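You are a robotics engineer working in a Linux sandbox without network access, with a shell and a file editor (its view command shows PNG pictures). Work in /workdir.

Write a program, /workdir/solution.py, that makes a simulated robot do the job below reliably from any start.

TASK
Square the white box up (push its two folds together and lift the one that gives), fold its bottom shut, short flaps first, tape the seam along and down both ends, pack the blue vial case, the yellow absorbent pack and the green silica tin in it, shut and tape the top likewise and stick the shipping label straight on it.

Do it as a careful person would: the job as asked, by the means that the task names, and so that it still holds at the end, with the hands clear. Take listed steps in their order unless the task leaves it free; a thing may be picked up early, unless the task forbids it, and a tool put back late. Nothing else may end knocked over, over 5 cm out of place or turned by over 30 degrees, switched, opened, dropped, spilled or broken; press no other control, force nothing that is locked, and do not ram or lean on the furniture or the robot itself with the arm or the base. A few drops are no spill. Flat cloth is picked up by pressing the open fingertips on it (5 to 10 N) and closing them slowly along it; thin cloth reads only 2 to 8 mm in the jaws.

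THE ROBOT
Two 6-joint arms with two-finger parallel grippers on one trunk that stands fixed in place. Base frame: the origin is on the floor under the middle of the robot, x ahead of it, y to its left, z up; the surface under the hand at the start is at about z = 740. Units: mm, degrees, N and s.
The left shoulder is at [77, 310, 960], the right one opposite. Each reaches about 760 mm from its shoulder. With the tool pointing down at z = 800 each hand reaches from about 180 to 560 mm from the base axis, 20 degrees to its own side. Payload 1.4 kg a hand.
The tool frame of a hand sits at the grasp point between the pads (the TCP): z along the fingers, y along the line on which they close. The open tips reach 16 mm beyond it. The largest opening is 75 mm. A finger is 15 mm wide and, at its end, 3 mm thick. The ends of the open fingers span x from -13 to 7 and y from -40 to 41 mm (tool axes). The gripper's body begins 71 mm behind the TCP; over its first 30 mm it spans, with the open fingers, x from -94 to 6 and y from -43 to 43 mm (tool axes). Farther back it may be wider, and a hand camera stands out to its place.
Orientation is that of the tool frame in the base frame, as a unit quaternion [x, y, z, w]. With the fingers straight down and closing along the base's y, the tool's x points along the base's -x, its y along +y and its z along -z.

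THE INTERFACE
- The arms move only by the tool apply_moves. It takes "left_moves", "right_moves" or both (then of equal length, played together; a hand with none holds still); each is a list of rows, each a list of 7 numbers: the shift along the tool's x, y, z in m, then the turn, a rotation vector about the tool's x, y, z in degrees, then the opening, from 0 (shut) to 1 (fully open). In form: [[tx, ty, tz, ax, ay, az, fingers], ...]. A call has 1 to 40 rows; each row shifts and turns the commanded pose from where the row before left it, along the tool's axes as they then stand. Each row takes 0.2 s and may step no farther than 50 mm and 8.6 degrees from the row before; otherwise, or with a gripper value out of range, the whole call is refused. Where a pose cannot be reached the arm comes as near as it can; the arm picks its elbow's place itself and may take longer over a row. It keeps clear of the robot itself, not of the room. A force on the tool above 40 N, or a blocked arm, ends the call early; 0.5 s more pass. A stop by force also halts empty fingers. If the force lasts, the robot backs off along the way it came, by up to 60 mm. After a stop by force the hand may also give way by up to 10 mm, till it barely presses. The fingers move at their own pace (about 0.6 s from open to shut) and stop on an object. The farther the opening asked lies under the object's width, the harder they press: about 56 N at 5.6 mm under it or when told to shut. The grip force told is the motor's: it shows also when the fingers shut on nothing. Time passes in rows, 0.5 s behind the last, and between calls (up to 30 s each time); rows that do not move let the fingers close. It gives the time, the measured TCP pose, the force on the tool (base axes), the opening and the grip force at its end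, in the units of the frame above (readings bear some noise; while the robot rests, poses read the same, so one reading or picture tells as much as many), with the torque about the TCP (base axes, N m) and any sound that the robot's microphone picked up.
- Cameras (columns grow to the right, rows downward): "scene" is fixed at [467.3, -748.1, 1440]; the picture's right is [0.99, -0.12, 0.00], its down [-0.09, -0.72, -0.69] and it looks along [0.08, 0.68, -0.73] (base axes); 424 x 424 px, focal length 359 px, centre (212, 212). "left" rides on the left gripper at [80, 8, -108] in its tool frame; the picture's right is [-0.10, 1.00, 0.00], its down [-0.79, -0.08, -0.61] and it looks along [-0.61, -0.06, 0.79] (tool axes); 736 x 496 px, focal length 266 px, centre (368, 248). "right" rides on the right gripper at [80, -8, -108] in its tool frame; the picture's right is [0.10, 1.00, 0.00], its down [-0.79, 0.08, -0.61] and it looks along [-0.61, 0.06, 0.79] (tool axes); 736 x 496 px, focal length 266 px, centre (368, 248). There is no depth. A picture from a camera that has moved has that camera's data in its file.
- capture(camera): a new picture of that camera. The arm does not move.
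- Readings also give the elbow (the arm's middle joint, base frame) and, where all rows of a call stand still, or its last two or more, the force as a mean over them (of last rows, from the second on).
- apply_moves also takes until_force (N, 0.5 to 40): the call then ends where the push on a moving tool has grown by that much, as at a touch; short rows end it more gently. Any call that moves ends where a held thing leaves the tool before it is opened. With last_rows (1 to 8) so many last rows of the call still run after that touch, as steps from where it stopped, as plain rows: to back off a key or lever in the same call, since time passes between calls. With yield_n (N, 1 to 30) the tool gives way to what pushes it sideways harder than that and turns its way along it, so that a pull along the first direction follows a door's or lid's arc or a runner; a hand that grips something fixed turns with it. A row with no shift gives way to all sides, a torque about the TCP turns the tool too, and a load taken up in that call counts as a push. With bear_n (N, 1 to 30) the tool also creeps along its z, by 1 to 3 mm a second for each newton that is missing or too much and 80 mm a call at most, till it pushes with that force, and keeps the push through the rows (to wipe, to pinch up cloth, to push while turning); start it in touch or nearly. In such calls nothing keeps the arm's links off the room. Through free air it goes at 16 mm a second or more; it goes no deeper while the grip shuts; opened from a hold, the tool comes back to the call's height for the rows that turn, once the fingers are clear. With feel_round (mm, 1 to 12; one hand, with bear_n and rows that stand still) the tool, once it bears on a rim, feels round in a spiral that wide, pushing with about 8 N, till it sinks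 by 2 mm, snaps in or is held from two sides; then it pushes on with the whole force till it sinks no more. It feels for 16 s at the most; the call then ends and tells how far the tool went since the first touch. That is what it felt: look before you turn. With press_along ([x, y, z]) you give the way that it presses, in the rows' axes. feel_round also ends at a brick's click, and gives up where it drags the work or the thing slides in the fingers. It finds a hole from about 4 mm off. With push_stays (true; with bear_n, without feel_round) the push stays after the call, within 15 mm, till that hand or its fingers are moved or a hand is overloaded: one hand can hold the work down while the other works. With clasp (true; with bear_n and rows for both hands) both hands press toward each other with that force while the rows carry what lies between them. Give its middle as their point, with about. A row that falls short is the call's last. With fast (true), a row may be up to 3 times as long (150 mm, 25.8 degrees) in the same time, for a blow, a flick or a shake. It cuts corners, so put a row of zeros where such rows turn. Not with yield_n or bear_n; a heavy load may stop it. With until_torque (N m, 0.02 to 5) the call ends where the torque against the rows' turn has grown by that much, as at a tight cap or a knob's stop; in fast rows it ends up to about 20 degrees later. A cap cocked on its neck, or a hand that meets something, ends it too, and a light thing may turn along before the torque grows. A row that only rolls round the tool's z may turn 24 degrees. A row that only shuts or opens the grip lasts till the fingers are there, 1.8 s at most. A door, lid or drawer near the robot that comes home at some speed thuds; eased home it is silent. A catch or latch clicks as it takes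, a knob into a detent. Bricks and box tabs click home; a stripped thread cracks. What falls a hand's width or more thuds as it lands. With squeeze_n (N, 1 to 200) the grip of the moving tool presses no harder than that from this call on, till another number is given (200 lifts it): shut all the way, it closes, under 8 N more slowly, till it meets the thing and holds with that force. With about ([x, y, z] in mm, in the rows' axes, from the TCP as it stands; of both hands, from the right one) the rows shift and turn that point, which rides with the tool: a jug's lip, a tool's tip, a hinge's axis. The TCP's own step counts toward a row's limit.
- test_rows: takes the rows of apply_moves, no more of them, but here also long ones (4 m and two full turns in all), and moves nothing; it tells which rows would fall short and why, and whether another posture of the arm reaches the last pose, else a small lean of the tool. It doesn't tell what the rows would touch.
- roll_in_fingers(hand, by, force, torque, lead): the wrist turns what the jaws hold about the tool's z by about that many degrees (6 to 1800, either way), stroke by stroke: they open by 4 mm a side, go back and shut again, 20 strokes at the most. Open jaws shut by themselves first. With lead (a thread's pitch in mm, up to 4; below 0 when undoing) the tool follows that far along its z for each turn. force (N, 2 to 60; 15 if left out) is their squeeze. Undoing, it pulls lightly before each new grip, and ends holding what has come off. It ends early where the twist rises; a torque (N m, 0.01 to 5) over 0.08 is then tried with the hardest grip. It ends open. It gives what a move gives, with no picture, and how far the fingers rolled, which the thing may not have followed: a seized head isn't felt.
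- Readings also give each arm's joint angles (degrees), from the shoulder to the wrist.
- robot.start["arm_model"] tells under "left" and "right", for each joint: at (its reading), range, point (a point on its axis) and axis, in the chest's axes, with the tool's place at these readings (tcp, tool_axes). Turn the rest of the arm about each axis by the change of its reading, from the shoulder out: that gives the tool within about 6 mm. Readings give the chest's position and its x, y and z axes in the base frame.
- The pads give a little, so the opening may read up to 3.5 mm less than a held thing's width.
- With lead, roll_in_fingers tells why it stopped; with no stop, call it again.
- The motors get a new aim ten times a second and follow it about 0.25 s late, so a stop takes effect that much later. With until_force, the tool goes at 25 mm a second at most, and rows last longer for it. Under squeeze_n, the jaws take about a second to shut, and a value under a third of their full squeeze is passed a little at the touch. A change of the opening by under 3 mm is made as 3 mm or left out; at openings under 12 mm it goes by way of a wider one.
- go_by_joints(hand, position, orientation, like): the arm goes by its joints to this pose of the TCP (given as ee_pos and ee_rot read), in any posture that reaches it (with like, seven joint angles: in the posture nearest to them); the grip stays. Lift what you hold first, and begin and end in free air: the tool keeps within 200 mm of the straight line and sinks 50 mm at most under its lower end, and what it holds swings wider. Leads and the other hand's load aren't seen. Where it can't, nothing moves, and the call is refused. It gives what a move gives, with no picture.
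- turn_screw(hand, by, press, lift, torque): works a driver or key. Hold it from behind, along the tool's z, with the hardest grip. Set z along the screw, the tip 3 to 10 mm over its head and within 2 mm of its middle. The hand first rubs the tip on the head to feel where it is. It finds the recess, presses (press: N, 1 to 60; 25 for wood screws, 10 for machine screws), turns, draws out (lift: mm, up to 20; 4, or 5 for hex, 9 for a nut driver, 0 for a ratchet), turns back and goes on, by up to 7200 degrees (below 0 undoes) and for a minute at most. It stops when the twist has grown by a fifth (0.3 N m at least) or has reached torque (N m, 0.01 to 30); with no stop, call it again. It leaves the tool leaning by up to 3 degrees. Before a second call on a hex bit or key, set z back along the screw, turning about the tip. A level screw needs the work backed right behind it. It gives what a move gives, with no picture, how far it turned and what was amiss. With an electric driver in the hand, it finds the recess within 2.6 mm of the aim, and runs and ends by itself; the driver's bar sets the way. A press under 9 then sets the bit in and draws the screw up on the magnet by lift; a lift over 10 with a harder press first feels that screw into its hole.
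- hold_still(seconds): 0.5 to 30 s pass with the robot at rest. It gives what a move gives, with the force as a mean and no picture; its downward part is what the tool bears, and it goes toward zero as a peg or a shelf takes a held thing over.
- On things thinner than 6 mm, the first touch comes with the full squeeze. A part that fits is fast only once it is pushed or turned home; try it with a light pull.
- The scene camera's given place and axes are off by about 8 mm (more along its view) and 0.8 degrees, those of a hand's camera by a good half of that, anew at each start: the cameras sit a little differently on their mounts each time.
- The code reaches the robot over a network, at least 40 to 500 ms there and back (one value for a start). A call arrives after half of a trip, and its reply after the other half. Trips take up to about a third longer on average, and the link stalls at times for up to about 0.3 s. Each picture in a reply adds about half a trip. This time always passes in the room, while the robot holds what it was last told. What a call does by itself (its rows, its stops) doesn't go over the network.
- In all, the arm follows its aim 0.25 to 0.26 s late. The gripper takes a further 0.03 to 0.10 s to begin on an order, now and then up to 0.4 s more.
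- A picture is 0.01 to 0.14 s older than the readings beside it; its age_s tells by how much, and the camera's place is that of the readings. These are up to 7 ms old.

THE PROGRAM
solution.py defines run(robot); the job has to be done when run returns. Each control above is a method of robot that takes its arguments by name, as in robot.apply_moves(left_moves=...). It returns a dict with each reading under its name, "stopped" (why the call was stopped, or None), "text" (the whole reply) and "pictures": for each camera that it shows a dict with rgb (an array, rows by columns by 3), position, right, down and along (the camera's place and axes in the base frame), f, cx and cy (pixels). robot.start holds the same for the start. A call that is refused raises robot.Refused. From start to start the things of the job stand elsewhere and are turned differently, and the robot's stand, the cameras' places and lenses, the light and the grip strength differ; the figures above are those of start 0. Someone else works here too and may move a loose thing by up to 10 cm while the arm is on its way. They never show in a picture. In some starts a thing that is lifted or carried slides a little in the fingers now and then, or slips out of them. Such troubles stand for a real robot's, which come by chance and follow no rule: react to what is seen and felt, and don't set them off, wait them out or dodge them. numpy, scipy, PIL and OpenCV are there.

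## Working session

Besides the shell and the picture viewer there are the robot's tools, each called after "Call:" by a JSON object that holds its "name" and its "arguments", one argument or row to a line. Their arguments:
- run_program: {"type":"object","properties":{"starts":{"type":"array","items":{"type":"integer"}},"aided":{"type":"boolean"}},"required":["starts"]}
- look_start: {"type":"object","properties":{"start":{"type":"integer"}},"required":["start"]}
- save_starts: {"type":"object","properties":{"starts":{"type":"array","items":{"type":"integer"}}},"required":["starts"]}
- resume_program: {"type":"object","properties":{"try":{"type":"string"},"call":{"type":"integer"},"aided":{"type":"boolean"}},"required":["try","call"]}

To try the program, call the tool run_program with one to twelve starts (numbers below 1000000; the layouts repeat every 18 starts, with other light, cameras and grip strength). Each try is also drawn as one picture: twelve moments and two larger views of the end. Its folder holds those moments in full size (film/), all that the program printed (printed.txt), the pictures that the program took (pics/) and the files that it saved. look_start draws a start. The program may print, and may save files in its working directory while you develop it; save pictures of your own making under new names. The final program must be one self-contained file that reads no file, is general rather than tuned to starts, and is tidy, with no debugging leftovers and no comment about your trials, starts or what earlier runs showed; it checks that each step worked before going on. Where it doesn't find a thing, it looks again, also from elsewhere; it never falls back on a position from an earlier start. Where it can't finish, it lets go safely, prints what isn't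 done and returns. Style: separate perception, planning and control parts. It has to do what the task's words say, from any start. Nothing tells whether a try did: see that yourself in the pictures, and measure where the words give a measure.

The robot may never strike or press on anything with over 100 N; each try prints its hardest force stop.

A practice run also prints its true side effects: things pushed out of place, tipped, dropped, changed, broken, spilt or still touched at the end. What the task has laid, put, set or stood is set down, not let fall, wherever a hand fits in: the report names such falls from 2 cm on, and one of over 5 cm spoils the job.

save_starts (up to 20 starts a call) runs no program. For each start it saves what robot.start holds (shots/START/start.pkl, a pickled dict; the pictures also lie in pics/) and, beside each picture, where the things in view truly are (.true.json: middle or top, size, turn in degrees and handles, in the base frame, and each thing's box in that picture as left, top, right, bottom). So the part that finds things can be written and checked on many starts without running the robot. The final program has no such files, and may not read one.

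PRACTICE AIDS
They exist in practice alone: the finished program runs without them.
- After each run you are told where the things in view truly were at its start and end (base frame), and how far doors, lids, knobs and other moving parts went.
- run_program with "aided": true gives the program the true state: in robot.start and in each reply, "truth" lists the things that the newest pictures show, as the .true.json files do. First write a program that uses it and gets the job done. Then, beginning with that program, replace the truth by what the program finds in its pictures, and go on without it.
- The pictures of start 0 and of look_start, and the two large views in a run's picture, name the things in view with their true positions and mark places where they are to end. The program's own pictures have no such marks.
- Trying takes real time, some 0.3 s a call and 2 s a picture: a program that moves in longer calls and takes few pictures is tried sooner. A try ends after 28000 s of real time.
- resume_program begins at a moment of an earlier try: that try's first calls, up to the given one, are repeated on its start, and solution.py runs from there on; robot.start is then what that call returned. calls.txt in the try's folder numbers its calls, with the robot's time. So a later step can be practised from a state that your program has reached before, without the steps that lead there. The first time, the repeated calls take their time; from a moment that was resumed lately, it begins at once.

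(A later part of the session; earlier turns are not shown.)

Call:
{"name": "resume_program", "arguments": {
  "try": "061_start4",
  "call": 78,
  "aided": true
}}

```text
start 4: the program ran to its end; ended at 154 s after 19 calls; force stops 0; side effects: none; picture: runs/062_start4/film.png
truly, at the start (base frame, mm): white box middle [495.0, -25.0, 742.0], turned -90.0 degrees; blue vial case middle [490.0, 277.0, 759.0], turned 91.0 degrees; white box inside top [450.0, -25.0, 818.0], turned -90.0 degrees; yellow absorbent pack middle [490.0, 149.0, 755.0], turned -100.0 degrees; green silica tin middle [400.0, -365.0, 758.0], turned -90.0 degrees; shipping label middle [615.0, 240.0, 815.0], turned -90.0 degrees; white box back bottom flap middle [406.0, -175.0, 751.0], turned to 0.0 degrees (shut 90.0, open 0.0); white box right bottom flap middle [410.0, -210.0, 744.0], turned to -0.0 degrees (shut 90.0, open 0.0); white box front bottom flap middle [406.0, -25.0, 742.0], turned to 0.0 degrees (shut 90.0, open 0.0); white box left bottom flap middle [410.0, 10.0, 748.0], turned to 0.0 degrees (shut 90.0, open 0.0); white box back wall middle [495.0, -175.0, 751.0], turned to 178.0 degrees (shut 90.0, open 0.0); white box left wall middle [495.0, 10.0, 748.0], turned to 2.0 degrees (shut 90.0, open 0.0); white box right wall middle [495.0, -210.0, 744.0], turned to 2.0 degrees (shut 90.0, open 0.0); label feeder middle [641.0, 240.0, 777.0], turned -90.0 degrees; white box left top flap middle [580.0, 10.0, 748.0], turned to 0.0 degrees (shut 90.0, open 0.0); white box back top flap middle [584.0, -175.0, 751.0], turned to 0.0 degrees (shut 90.0, open 0.0)
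truly, at the end (base frame, mm): white box middle [529.0, -28.0, 742.0], turned -90.0 degrees; white box inside top [484.0, -27.0, 818.0], turned -90.0 degrees; green silica tin middle [400.0, -365.0, 758.0], turned -90.0 degrees; shipping label middle [615.0, 240.0, 815.0], turned -90.0 degrees; white box left wall middle [529.0, 8.0, 748.0], turned to 2.0 degrees (shut 90.0, open 0.0); white box left bottom flap middle [444.0, 8.0, 748.0], turned to 0.1 degrees (shut 90.0, open 0.0); white box left top flap middle [614.0, 7.0, 748.0], turned to 0.1 degrees (shut 90.0, open 0.0); white box back wall middle [528.0, -177.0, 751.0], turned to 178.0 degrees (shut 90.0, open 0.0); white box front bottom flap middle [440.0, -27.0, 742.0], turned to 0.3 degrees (shut 90.0, open 0.0); white box front top flap middle [617.0, -28.0, 742.0], turned to 0.2 degrees (shut 90.0, open 0.0); white box right wall middle [528.0, -213.0, 744.0], turned to 2.0 degrees (shut 90.0, open 0.0); white box back bottom flap middle [439.0, -177.0, 751.0], turned to 0.2 degrees (shut 90.0, open 0.0); white box right bottom flap middle [443.0, -212.0, 744.0], turned to 0.2 degrees (shut 90.0, open 0.0); white box back top flap middle [617.0, -178.0, 751.0], turned to 0.4 degrees (shut 90.0, open 0.0); label feeder middle [641.0, 240.0, 777.0], turned -90.0 degrees; red tape gun middle [529.0, -446.0, 769.0], turned 10.0 degrees
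truly, parts that move: white box back bottom flap turns from 90 (shut) to 0 (open) degrees: 0 at the start, 0 to 0.2 on the way, 0.2 at the end; white box right bottom flap turns from 90 (shut) to 0 (open) degrees: -0 at the start, -0 to 0.2 on the way, 0.2 at the end; white box front bottom flap turns from 90 (shut) to 0 (open) degrees: 0 at the start, 0 to 0.3 on the way, 0.3 at the end; white box left bottom flap turns from 90 (shut) to 0 (open) degrees: 0 at the start, 0 to 0.1 on the way, 0.1 at the end; white box back wall turns from 90 (shut) to 0 (open) degrees: 178 at the start, 178 to 178 on the way, 178 at the end; white box left wall turns from 90 (shut) to 0 (open) degrees: 2 at the start, 2 to 2 on the way, 2 at the end; white box right wall turns from 90 (shut) to 0 (open) degrees: 2 at the start, 2 to 2 on the way, 2 at the end; white box left top flap turns from 90 (shut) to 0 (open) degrees: 0 at the start, 0 to 0.1 on the way, 0.1 at the end
== 1 call 78 t=0
   square the box up
 opening  w1.7 1s  
  [82] l case NOT FOUND, guess (429,456,-85) T (440,450,92) z759 1s
  [82] at box (521,-112,-1) T (518,-117,-2) 0s
  [89]  (521,-106,88) z756 tip90 wall2 
  [93]  (524,-99,89) z794 tip90 wall2 
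  [97] box NOT FOUND, guess (523,-35,89) tip90 lean5 [0,0,0,0] T (528,-102,90) z746 tip90 wall2  5s
ERR Trouble('the fold has not come up') ['square_up:2136']
== err call 97 t=153
```

```bash
cd /workdir; tail -n 32 $(dev/last)/moves.txt | cut -c1-250
```

```text
79 prepare 3r | l at [525 85 777] off [-0. -0.5 0.3] 0d ask [0 0 0] push [0 0 0] F [2 0 0] w 0.0 | r at [523 -277 791] off [-1.1 -0.3 -0.3] 0d ask [0 0 0] push [0 0 0] F [-6 0 1] w 74.9
83 prepare 1r | l at [523 85 777] off [-0.8 -1. -1.4] 0d ask [0 0 0] push [0 1 2] F [6 -1 -2] w 0.0 | r at [523 -276 791] off [-1.6 -0.6 -0.8] 0d ask [0 0 0] push [-1 0 1] F [-3 0 1] w 74.9
84 square_up 15r | l at [526 82 743] off [-0.6 -1.2 2.1] 0d ask [0 0 -6] push [0 0 -8] F [-3 1 8] w 0.0 | r at [517 -288 746] off [-2.3 5.4 0.8] 1d ask [0 3 0] push [0 2 0] F [1 -2 1] w 75.0
85 square_up 8r | l at [526 82 743] off [-1.7 -9. 4.1] 2d ask [0 -22 -6] push [0 -20 -6] F [8 17 9] w 0.0 | r at [517 -288 746] off [-1.3 12. 1.1] 2d ask [0 22 0] push [0 19 1] F [-1 -17 -1] w 75.1
86 square_up 5r | l at [526 82 743] off [-1.6 -8. 4. ] 2d ask [0 -20 -6] push [0 -18 -6] F [-1 16 8] w 0.0 | r at [517 -285 768] off [0.2 9.5 -1.3] 2d ask [0 20 0] push [-1 17 4] F [0 -16 -1] w 75.1
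90 square_up 18r | l at [526 82 743] off [-1.5 -3. 2.2] 1d ask [0 -4 -6] push [1 -4 -7] F [-4 5 8] w 0.0 | r at [518 -244 843] off [3.1 -21. -1.3] 5d ask [0 4 0] push [0 11 0] F [-1 -11 1] w 75.0
94 square_up 16r | l at [526 82 758] off [0.6 1.7 -3. ] 1d ask [0 0 0] push [0 0 2] F [5 0 -1] w 0.0 | r at [520 -154 882] off [-2.9 -1.9 -0.5] 1d ask [0 0 0] push [0 1 0] F [-3 -1 0] w 0.0
```

```bash
cd /workdir && ls && wc -l src/* dev/*.py && cat src/a_geometry.py src/b_shapes.py
```

```text
__pycache__
dev
pics
runs
shots
solution.py
src
start0
v
   203 src/a_geometry.py
    78 src/b_shapes.py
   190 src/c_models.py
   556 src/d_perception.py
   104 src/e_planning.py
   228 src/e_planning2.py
   402 src/e_planning3.py
   191 src/f_control.py
   288 src/g_job.py
    59 dev/boxlib.py
    47 dev/cal_test.py
    31 dev/calba.py
    20 dev/calba2.py
    32 dev/calba3.py
    49 dev/calfit.py
    11 dev/cam.py
    18 dev/camerr.py
    17 dev/collect.py
     7 dev/crop.py
    31 dev/dry.py
     8 dev/drystubs.py
    20 dev/e1.py
    33 dev/e10.py
    17 dev/e11.py
    18 dev/e2.py
    15 dev/e3.py
    23 dev/e4.py
    36 dev/e5.py
    29 dev/e6.py
    37 dev/e7.py
    12 dev/e8.py
     9 dev/e9.py
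     4 dev/ed.py
    27 dev/fake.py
    19 dev/fitkin.py
    38 dev/geo.py
    26 dev/gunlib.py
    14 dev/gunortho.py
   115 dev/harness.py
    52 dev/kin.py
    28 dev/layouts.py
    38 dev/lib.py
   113 dev/lib0.py
    17 dev/m.py
    17 dev/mk.py
    11 dev/ortho.py
    34 dev/pick_poses.py
    12 dev/rel.py
    25 dev/search1.py
    14 dev/search2.py
    32 dev/search3.py
    13 dev/stiff.py
    13 dev/t.py
    20 dev/t1.py
    16 dev/t10.py
     8 dev/t11.py
    11 dev/t12.py
    16 dev/t13.py
    53 dev/t14.py
    16 dev/t15.py
    13 dev/t16.py
    22 dev/t2.py
    13 dev/t3.py
     6 dev/t4.py
    36 dev/t5.py
    17 dev/t6.py
    10 dev/t7.py
    25 dev/t8.py
    14 dev/t9.py
    23 dev/top.py
    11 dev/two.py
    16 dev/view.py
    16 dev/vl.py
  3843 total
"""Sets up a flat carton, packs it, tapes it shut and labels it, with two arms.

The parts are: geometry, models of the things, perception, planning, control and the job.
Lengths are in mm, angles in degrees and forces in N, in the robot's base frame.
"""
from collections import namedtuple
from dataclasses import dataclass, replace
from functools import cached_property, lru_cache, partial
from itertools import combinations, product

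import cv2
import numpy as np
from scipy.optimize import least_squares
from scipy.spatial.distance import cdist
from scipy.spatial.transform import Rotation


class Trouble(Exception):
    """A step cannot be done, or did not work."""


# ======================================================================================
# Geometry
# ======================================================================================

def vec(*values):
    return np.array(values, float)


ZERO, UP, EYE = vec(0, 0, 0), vec(0, 0, 1), np.eye(3)
TABLE = 740.0


def unit(v):
    v = np.asarray(v, float)
    return v / np.linalg.norm(v, axis=-1, keepdims=True)


def sin(angle):
    return np.sin(np.radians(angle))


def cos(angle):
    return np.cos(np.radians(angle))


def tan(angle):
    return np.tan(np.radians(angle))


def bearing(y, x):
    return np.degrees(np.arctan2(y, x))


def wrap(angle, period=360):
    return (angle + period / 2) % period - period / 2


def rot_x(angle):
    c, s = cos(angle), sin(angle)
    return np.array([[1, 0, 0], [0, c, -s], [0, s, c]])


def rot_y(angle):
    c, s = cos(angle), sin(angle)
    return np.array([[c, 0, s], [0, 1, 0], [-s, 0, c]])


def rot_z(angle):
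    c, s = cos(angle), sin(angle)
    return np.array([[c, -s, 0], [s, c, 0], [0, 0, 1]])


def rot(turn):
    return cv2.Rodrigues(np.radians(turn))[0]


def turn_of(R):
    return Rotation.from_matrix(R).as_rotvec(degrees=True)


def axes(z, x):
    """The orientation with this z axis whose x axis lies nearest to x."""
    z, x = unit(z), np.asarray(x, float)
    x = unit(x - z * (x @ z))
    y = z[[1, 2, 0]] * x[[2, 0, 1]] - z[[2, 0, 1]] * x[[1, 2, 0]]
    return np.array([x, y, z]).T


def line(a, b, spacing):
    a, b = np.asarray(a, float), np.asarray(b, float)
    return np.linspace(a, b, int(np.linalg.norm(b - a) / spacing) + 2)


class Frame:
    """A place and an orientation. With @ it carries another frame, or points."""

    def __init__(self, p=ZERO, R=EYE):
        self.p, self.R = np.asarray(p, float), R

    def __matmul__(self, other):
        if isinstance(other, Frame):
            return Frame(self.p + self.R @ other.p, self.R @ other.R)
        return self.p + np.asarray(other, float) @ self.R.T

    @property
    def inverse(self):
        return Frame(-self.p @ self.R, self.R.T)

    @property
    def yaw(self):
        return bearing(self.R[1, 0], self.R[0, 0])

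    def shifted(self, shift):
        return Frame(self.p + shift, self.R)

    def raised(self, height):
        return self.shifted(UP * height)

    def backed(self, distance):
        return self.shifted(-distance * self.R[:, 2])

    def apart(self, other):
        """The distance and the angle to another frame."""
        return np.linalg.norm(other.p - self.p), np.linalg.norm(turn_of(self.R.T @ other.R))

    def toward(self, other, share):
        return Frame(self.p + (other.p - self.p) * share,
                     self.R @ rot(turn_of(self.R.T @ other.R) * share))


def level(x, y, yaw, z=TABLE):
    return Frame((x, y, z), rot_z(yaw))


def placing(point, at, R):
    """The frame with orientation R that has its own point at the given place."""
    return Frame(at - R @ np.asarray(point, float), R)


# --- the arms -------------------------------------------------------------------------

HANDS = ("left", "right")
SIDE = {"left": 1.0, "right": -1.0}
OTHER = {"left": "right", "right": "left"}
JOINT_LOW, JOINT_HIGH = vec(-148, -88, 2, -88, -88, -118), vec(148, 118, 175, 88, 88, 118)
JOINT_AXES = (2, 1, 1, 1, 0, 2)
JOINT_STIFFNESS = vec(320, 320, 320, 15, 14.5, 11)          # N m per radian
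LINKS = vec((20, 0, 0), (0, 0, 264), (-60, 0, 245), (0, 0, 74), (0, 0, 0), (44, 0, 166.3))
FULL_OPENING = 75.0
DOWN = axes((0, 0, -1), (-1, 0, 0))


def arm_base(hand):
    return vec(60, 300 * SIDE[hand], 960)


def chain(hand, q):
    """The frames of the six joints and of the tool."""
    frames = [Frame(arm_base(hand), rot_z(q[0]))]
    turns = rot_y(q[1]), rot_y(q[2]), rot_y(q[3]), rot_x(q[4]), rot_z(q[5]), EYE
    for link, turn in zip(LINKS, turns):
        frames.append(frames[-1] @ Frame(link, turn))
    return frames


def tool_at(hand, q):
    return chain(hand, q)[-1]


def joints_at(hand, tool):
    """The joint angles for a pose of the tool; they pass their limits if it is out of reach."""
    wrist = tool @ -LINKS[5] - arm_base(hand)
    swing = bearing(wrist[1], wrist[0])
    R = rot_z(-swing) @ tool.R
    sideways = -np.degrees(np.arcsin(np.clip(R[1, 2], -1, 1)))
    pitch = (bearing(R[0, 2], R[2, 2]) + 60) % 360 - 60
    out = np.hypot(wrist[0], wrist[1]) - LINKS[0, 0] - LINKS[3, 2] * sin(pitch)
    height = wrist[2] - LINKS[3, 2] * cos(pitch)
    upper, fore = LINKS[1, 2], np.linalg.norm(LINKS[2])
    bend_cos = (out ** 2 + height ** 2 - upper ** 2 - fore ** 2) / (2 * upper * fore)
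    bend = np.degrees(np.arccos(np.clip(bend_cos, -1, 1)) - 2 * max(bend_cos - 1, 0))
    shoulder = bearing(out, height) - bearing(fore * sin(bend), upper + fore * bend_cos)
    elbow = bend + bearing(-LINKS[2, 0], LINKS[2, 2])
    roll = Frame(ZERO, (rot_y(pitch) @ rot_x(sideways)).T @ R).yaw
    return vec(swing, shoulder, elbow, pitch - shoulder - elbow, sideways, roll)


def joint_margin(q):
    """How far the joints are from their limits and the elbow from being stretched."""
    return min((q - JOINT_LOW).min(), (JOINT_HIGH - q).min(), q[2] - 22)


def jacobian(hand, q, point):
    """How far a point that rides with the tool moves (m) for a radian of each joint."""
    frames = chain(hand, q)[:6]
    directions = np.array([f.R[:, k] for f, k in zip(frames, JOINT_AXES)])
    return np.cross(directions, (point - np.array([f.p for f in frames])) / 1000).T


def camera_mount(hand):
    side = SIDE[hand]
    return Frame((80, 8 * side, -108), axes((-0.61, -0.06 * side, 0.79), (-0.10 * side, 1, 0)))


# ======================================================================================
# Models of the robot and the things
# ======================================================================================

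Block = namedtuple("Block", "frame half")
Balls = namedtuple("Balls", "centres radii")


def block(centre, size, R=EYE):
    return Block(Frame(centre, R), np.asarray(size, float) / 2)


def balls(*groups):
    """Joins groups of centres, each with one radius or with its own radii."""
    groups = [(np.atleast_2d(centres), radius) for centres, radius in groups]
    return Balls(np.vstack([c for c, _ in groups]),
                 np.concatenate([np.zeros(len(c)) + radius for c, radius in groups]))


def carried(frame, shape):
    return Balls(frame @ shape.centres, shape.radii)


def gaps(shape, blocks):
    """The distance from the nearest ball of the shape to each block."""
    places, halves = np.array([(b.frame.p, b.half) for b in blocks]).transpose(1, 0, 2)[..., None]
    local = np.array([b.frame.R.T for b in blocks]) @ (shape.centres.T.copy() - places)
    beyond = np.abs(local) - halves
    distance = np.sqrt((np.maximum(beyond, 0) ** 2).sum(1)) + np.minimum(beyond.max(1), 0)
    return (distance - shape.radii).min(1)


def gap_between(a, b):
    def facing(shape, other):
        beyond = shape.centres - np.clip(shape.centres, other.centres.min(0), other.centres.max(0))
        distance = np.linalg.norm(beyond, axis=1)
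        return distance < max(distance.min() + 1, 140)

    i, j = facing(a, b), facing(b, a)
    return (cdist(a.centres[i], b.centres[j]) - a.radii[i, None] - b.radii[j]).min()


def finger_points():
    """Points on the skin of one finger of a shut gripper, in the tool's axes."""
    sections = ((16, -12, 3), (-19, -33, 10), (-45, -55, 19), (-68, -94, 27))
    points = []
    for lower, upper in zip(sections, sections[1:]):
        for z, fin, thickness in np.linspace(lower, upper, 3, endpoint=upper is sections[-1]):
            points += [line((fin, y, z), (6, y, z), 16) for y in (0, thickness)]
    return np.vstack(points)


FINGER = finger_points()
PALM = np.array(list(product(np.linspace(-88, 0, 7), np.linspace(-39, 39, 6), (-77, -95))))
ARM_LINKS = {1: balls((line((0, 0, 60), (0, 0, 264), 35), 48)),
             2: balls((line((-60, 0, 30), (-60, 0, 245), 25), 36)),
             3: balls((line((0, -20, 0), (0, 20, 0), 20), 38), (line(ZERO, (0, 0, 74), 25), 36)),
             4: balls((line((-45, 0, 0), (20, 0, 0), 20), 36))}
TRUNK = [block((20, 0, 840), (300, 900, 110)), block((20, 0, 1100), (90, 90, 500))]
TABLE_TOP = block((900, 0, TABLE - 50), (1280, 2000, 100))


@lru_cache(maxsize=64)
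def hand_shape(hand, grip):
    """Balls that fill the gripper and its camera, in the tool's axes."""
    finger = FINGER + vec(0, grip * FULL_OPENING / 2, 0)
    camera = camera_mount(hand).p
    return balls((finger, 0), (finger * vec(1, -1, 1), 0), (PALM, 7),
                 (line((-10, 0, -112), camera, 10), 6), (camera + vec(2, 0, -2), 17),
                 (line((-44, 0, -125), (-44, 0, -166), 14), 35))


def arm_shape(hand, q, grip):
    frames = chain(hand, q)
    links = [carried(frames[k], shape) for k, shape in ARM_LINKS.items()]
    return balls(carried(frames[-1], hand_shape(hand, grip)), *links)
```

```bash
cd /workdir && cat src/c_models.py
```

```text
class Model(namedtuple("Model", "edges tangents skin colours blocks")):
    """What a thing looks like: points on its edges and on its coloured skin, and its bulk."""

    def at(self, frame):
        return Model(frame @ self.edges, self.tangents @ frame.R.T, frame @ self.skin, self.colours,
                     [Block(frame @ b.frame, b.half) for b in self.blocks])


def joined(*models):
    arrays = [np.concatenate(group) for group in list(zip(*models))[:4]]
    return Model(*arrays, [b for model in models for b in model.blocks])


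def spread(half, spacing):
    count = max(1, round(2 * half / spacing))
    return ((np.arange(count) + 0.5) / count * 2 - 1) * half


def cuboid(size, colour, centre=ZERO, spacing=12.0):
    """A cuboid, or a plate if one side of it is nought."""
    half = np.asarray(size, float) / 2
    edges, tangents, skin = [], [], []
    for k in range(3):
        i, j = (k + 1) % 3, (k + 2) % 3
        if half[k]:
            for a, b in set(product((-half[i], half[i]), (-half[j], half[j]))):
                along = spread(half[k], spacing)[:, None] * EYE[k]
                edges += list(along + a * EYE[i] + b * EYE[j])
                tangents += [EYE[k]] * len(along)
        if half[i] and half[j]:
            grid = product({-half[k], half[k]}, spread(half[i], spacing * 1.5), spread(half[j], spacing * 1.5))
            skin += [c * EYE[k] + a * EYE[i] + b * EYE[j] for c, a, b in grid]
    model = Model(np.array(edges), np.array(tangents), np.array(skin), np.full(len(skin), colour),
                  [block(ZERO, size)])
    return model.at(Frame(centre))


def drum(radius, height, colour, centre=ZERO, hollow=0.0):
    """An upright cylinder, or a disc if it has no height."""
    angles = np.linspace(0, 360, int(radius * 0.8), endpoint=False)
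    ring = np.column_stack([cos(angles), sin(angles), 0 * angles])
    top, rims = UP * height / 2, {-height / 2, height / 2}
    skin = np.vstack([ring * (radius - 5) + top, ring * (hollow + 5) + top, ring * radius])
    side = radius * 2 * cos(45)
    model = Model(np.vstack([ring * radius + UP * z for z in rims]), np.vstack([np.cross(UP, ring)] * len(rims)),
                  skin, np.full(len(skin), colour),
                  [block(ZERO, (side, side, height), rot_z(a)) for a in (0, 30, 60)])
    return model.at(Frame(centre))


def outline(corners, spacing=10.0):
    """Edges alone, from pairs of corners."""
    runs = [line(a, b, spacing) for a, b in corners]
    tangents = [np.tile(unit(run[-1] - run[0]), (len(run), 1)) for run in runs]
    return Model(np.vstack(runs), np.vstack(tangents), np.zeros((0, 3)), np.array([], str), [])


def skin_of(model):
    return model._replace(edges=model.edges[:0], tangents=model.tangents[:0])


def fingers_model():
    """The outline of the open fingers as their own camera sees it, in the tool's axes."""
    edges = vec(((3.3, 3.6, 16), (7.7, 6.2, -16)), ((7.7, 6.7, -18), (7.7, 17.6, -43)),
                ((-11.3, 1.2, 16), (-31.3, 0.5, -17)), ((3.7, 1.4, 18), (-8.3, 1.2, 18)))
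    edges = edges + vec(0, FULL_OPENING / 2, 0)
    return outline([*edges, *(edges * vec(1, -1, 1))], 3)


# --- things that lie on the table; their frames are on it -----------------------------

CASE, PACK, TIN = "blue vial case", "yellow absorbent pack", "green silica tin"
GUN, FEEDER, LEAFLET, FLAT, BOX = "tape gun", "label feeder", "leaflet", "flat box", "box"
ITEM_SIZE = {CASE: vec(85, 50, 38), PACK: vec(90, 52, 30), TIN: vec(48, 48, 36)}
LOOSE = (*ITEM_SIZE, GUN, FEEDER)
LABEL_SIZE, LABEL_PLACE = vec(114, 76, 0), vec(-25.7, 0, 75.5)
ROLLER, ROLLER_RADIUS, HANDLE = vec(104.5, -59.5, 29), 12.0, vec(-125, -27.5, 29)


def flat_box_model():
    """Its x lies along the folds, and the fold that gives is at y = -185."""
    corners = []
    for side in (-1, 1):
        corners += [((126.8 * side, -178, 13), (126.8 * side, 28, 13)),
                    ((123 * side, 43, 12.7), (123 * side, 178, 7.8)),
                    ((58 * side, -183.5, 13), (120 * side, -183.5, 13)),
                    ((56 * side, 182.7, 7.8), (118 * side, 182.7, 7.8))]
    return joined(outline(corners), skin_of(cuboid((246, 366, 0), "white", (0, 0, 7), 14)))


def gun_model():
    """The gun lies on its side, with its x from the handle toward the roller."""
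    return joined(cuboid((129, 22, 28), "red", HANDLE, 9), drum(ROLLER_RADIUS, 48, "dark", ROLLER),
                  drum(54, 48, "orange", (0, 0, 30), hollow=38), drum(38, 0, "red", (0, 0, 54)))


MODELS = {
    CASE: cuboid(ITEM_SIZE[CASE], "blue", (0, 0, 19), 7),
    PACK: cuboid(ITEM_SIZE[PACK], "yellow", (0, 0, 15), 7),
    TIN: drum(24, 36, "green", (0, 0, 18)),
    GUN: gun_model(),
    FEEDER: joined(cuboid((107, 118, 73), "dark", (4.7, 0, 36.5)), cuboid(LABEL_SIZE, "white", LABEL_PLACE, 6)),
    LEAFLET: cuboid((297, 420, 0), "grey", spacing=20).at(placing((-148.5, 0, 0), ZERO, rot_y(-63))),
    FLAT: flat_box_model(),
}


@dataclass(frozen=True)
class Thing:
    name: str
    place: Frame

    @property
    def form(self):
        return MODELS[self.name]

    @cached_property
    def model(self):
        return self.form.at(self.place)

    def at(self, place):
        return replace(self, place=place)


# --- the box, once it is open ---------------------------------------------------------

HALF_LENGTH, HALF_WIDTH, FLAP, HALF_CARD = 112.0, 77.0, 75.0, 2.0
SHORT_HINGE, LONG_HINGE, LID = 47.0, 51.0, 53.0
WALL_PLATES = [cuboid((2 * HALF_WIDTH, 0, 2 * SHORT_HINGE), "grey"), cuboid((2 * HALF_LENGTH, 0, 2 * LONG_HINGE), "grey")]
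FLAP_PLATES = [cuboid((2 * half - 8, 0, FLAP), "grey", UP * FLAP / 2) for half in (HALF_WIDTH, HALF_LENGTH)]
UPRIGHT, SHUT = (0.0, 0.0, 0.0, 0.0), (90.0, 90.0, 90.0, 90.0)


@lru_cache(maxsize=256)
def carton_form(lean, flaps, bottom_shut):
    across = vec(sin(lean), cos(lean), 0)
    walls = (((HALF_LENGTH, 0, 0), -90 - lean, 0), ((-HALF_LENGTH, 0, 0), 90 - lean, 0),
             (across * HALF_WIDTH, 0, 1), (-across * HALF_WIDTH, 180, 1))
    parts = []
    for (middle, yaw, kind), angle in zip(walls, flaps):
        wall, hinge = Frame(middle, rot_z(yaw)), UP * (SHORT_HINGE, LONG_HINGE)[kind]
        parts += [WALL_PLATES[kind].at(wall), FLAP_PLATES[kind].at(wall @ Frame(hinge, rot_x(angle))),
                  FLAP_PLATES[kind].at(wall @ Frame(-hinge, rot_x(180 - 90 * bottom_shut)))]
    return joined(*parts)


@dataclass(frozen=True)
class Carton(Thing):
    """The box. Its x runs along its length to the left and its z to the end that is worked on.

    place: the frame on the table under its middle, with x along the box
    tip: 0 with that end up, 90 with it toward the robot, 180 with it down
    lean: how far the walls are out of square
    flaps: how far that end's left, right, near and far flaps are folded in
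    """
    tip: float = 0.0
    lean: float = 0.0
    flaps: tuple = UPRIGHT
    bottom_shut: bool = False

    @property
    def depth(self):
        """How far the end that points down lies from the middle."""
        return LID if self.bottom_shut and self.tip < 90 else LONG_HINGE + FLAP

    @cached_property
    def attitude(self):
        half_width = HALF_CARD + HALF_WIDTH * cos(self.lean)
        return Frame(UP * (half_width * abs(sin(self.tip)) + self.depth * abs(cos(self.tip))), rot_x(-self.tip))

    @property
    def frame(self):
        return self.place @ self.attitude

    @property
    def top(self):
        """The frame in the middle of the shut flaps of a standing box."""
        return self.frame @ Frame(UP * LID)

    @property
    def form(self):
        return carton_form(self.lean, self.flaps, self.bottom_shut).at(self.attitude)

    @property
    def solid(self):
        """The model with the room between the walls filled."""
        inside = 2 * vec(HALF_LENGTH - HALF_WIDTH * abs(sin(self.lean)), HALF_WIDTH * cos(self.lean), SHORT_HINGE)
        return self.model._replace(blocks=[*self.model.blocks, Block(self.frame, inside / 2)])
```

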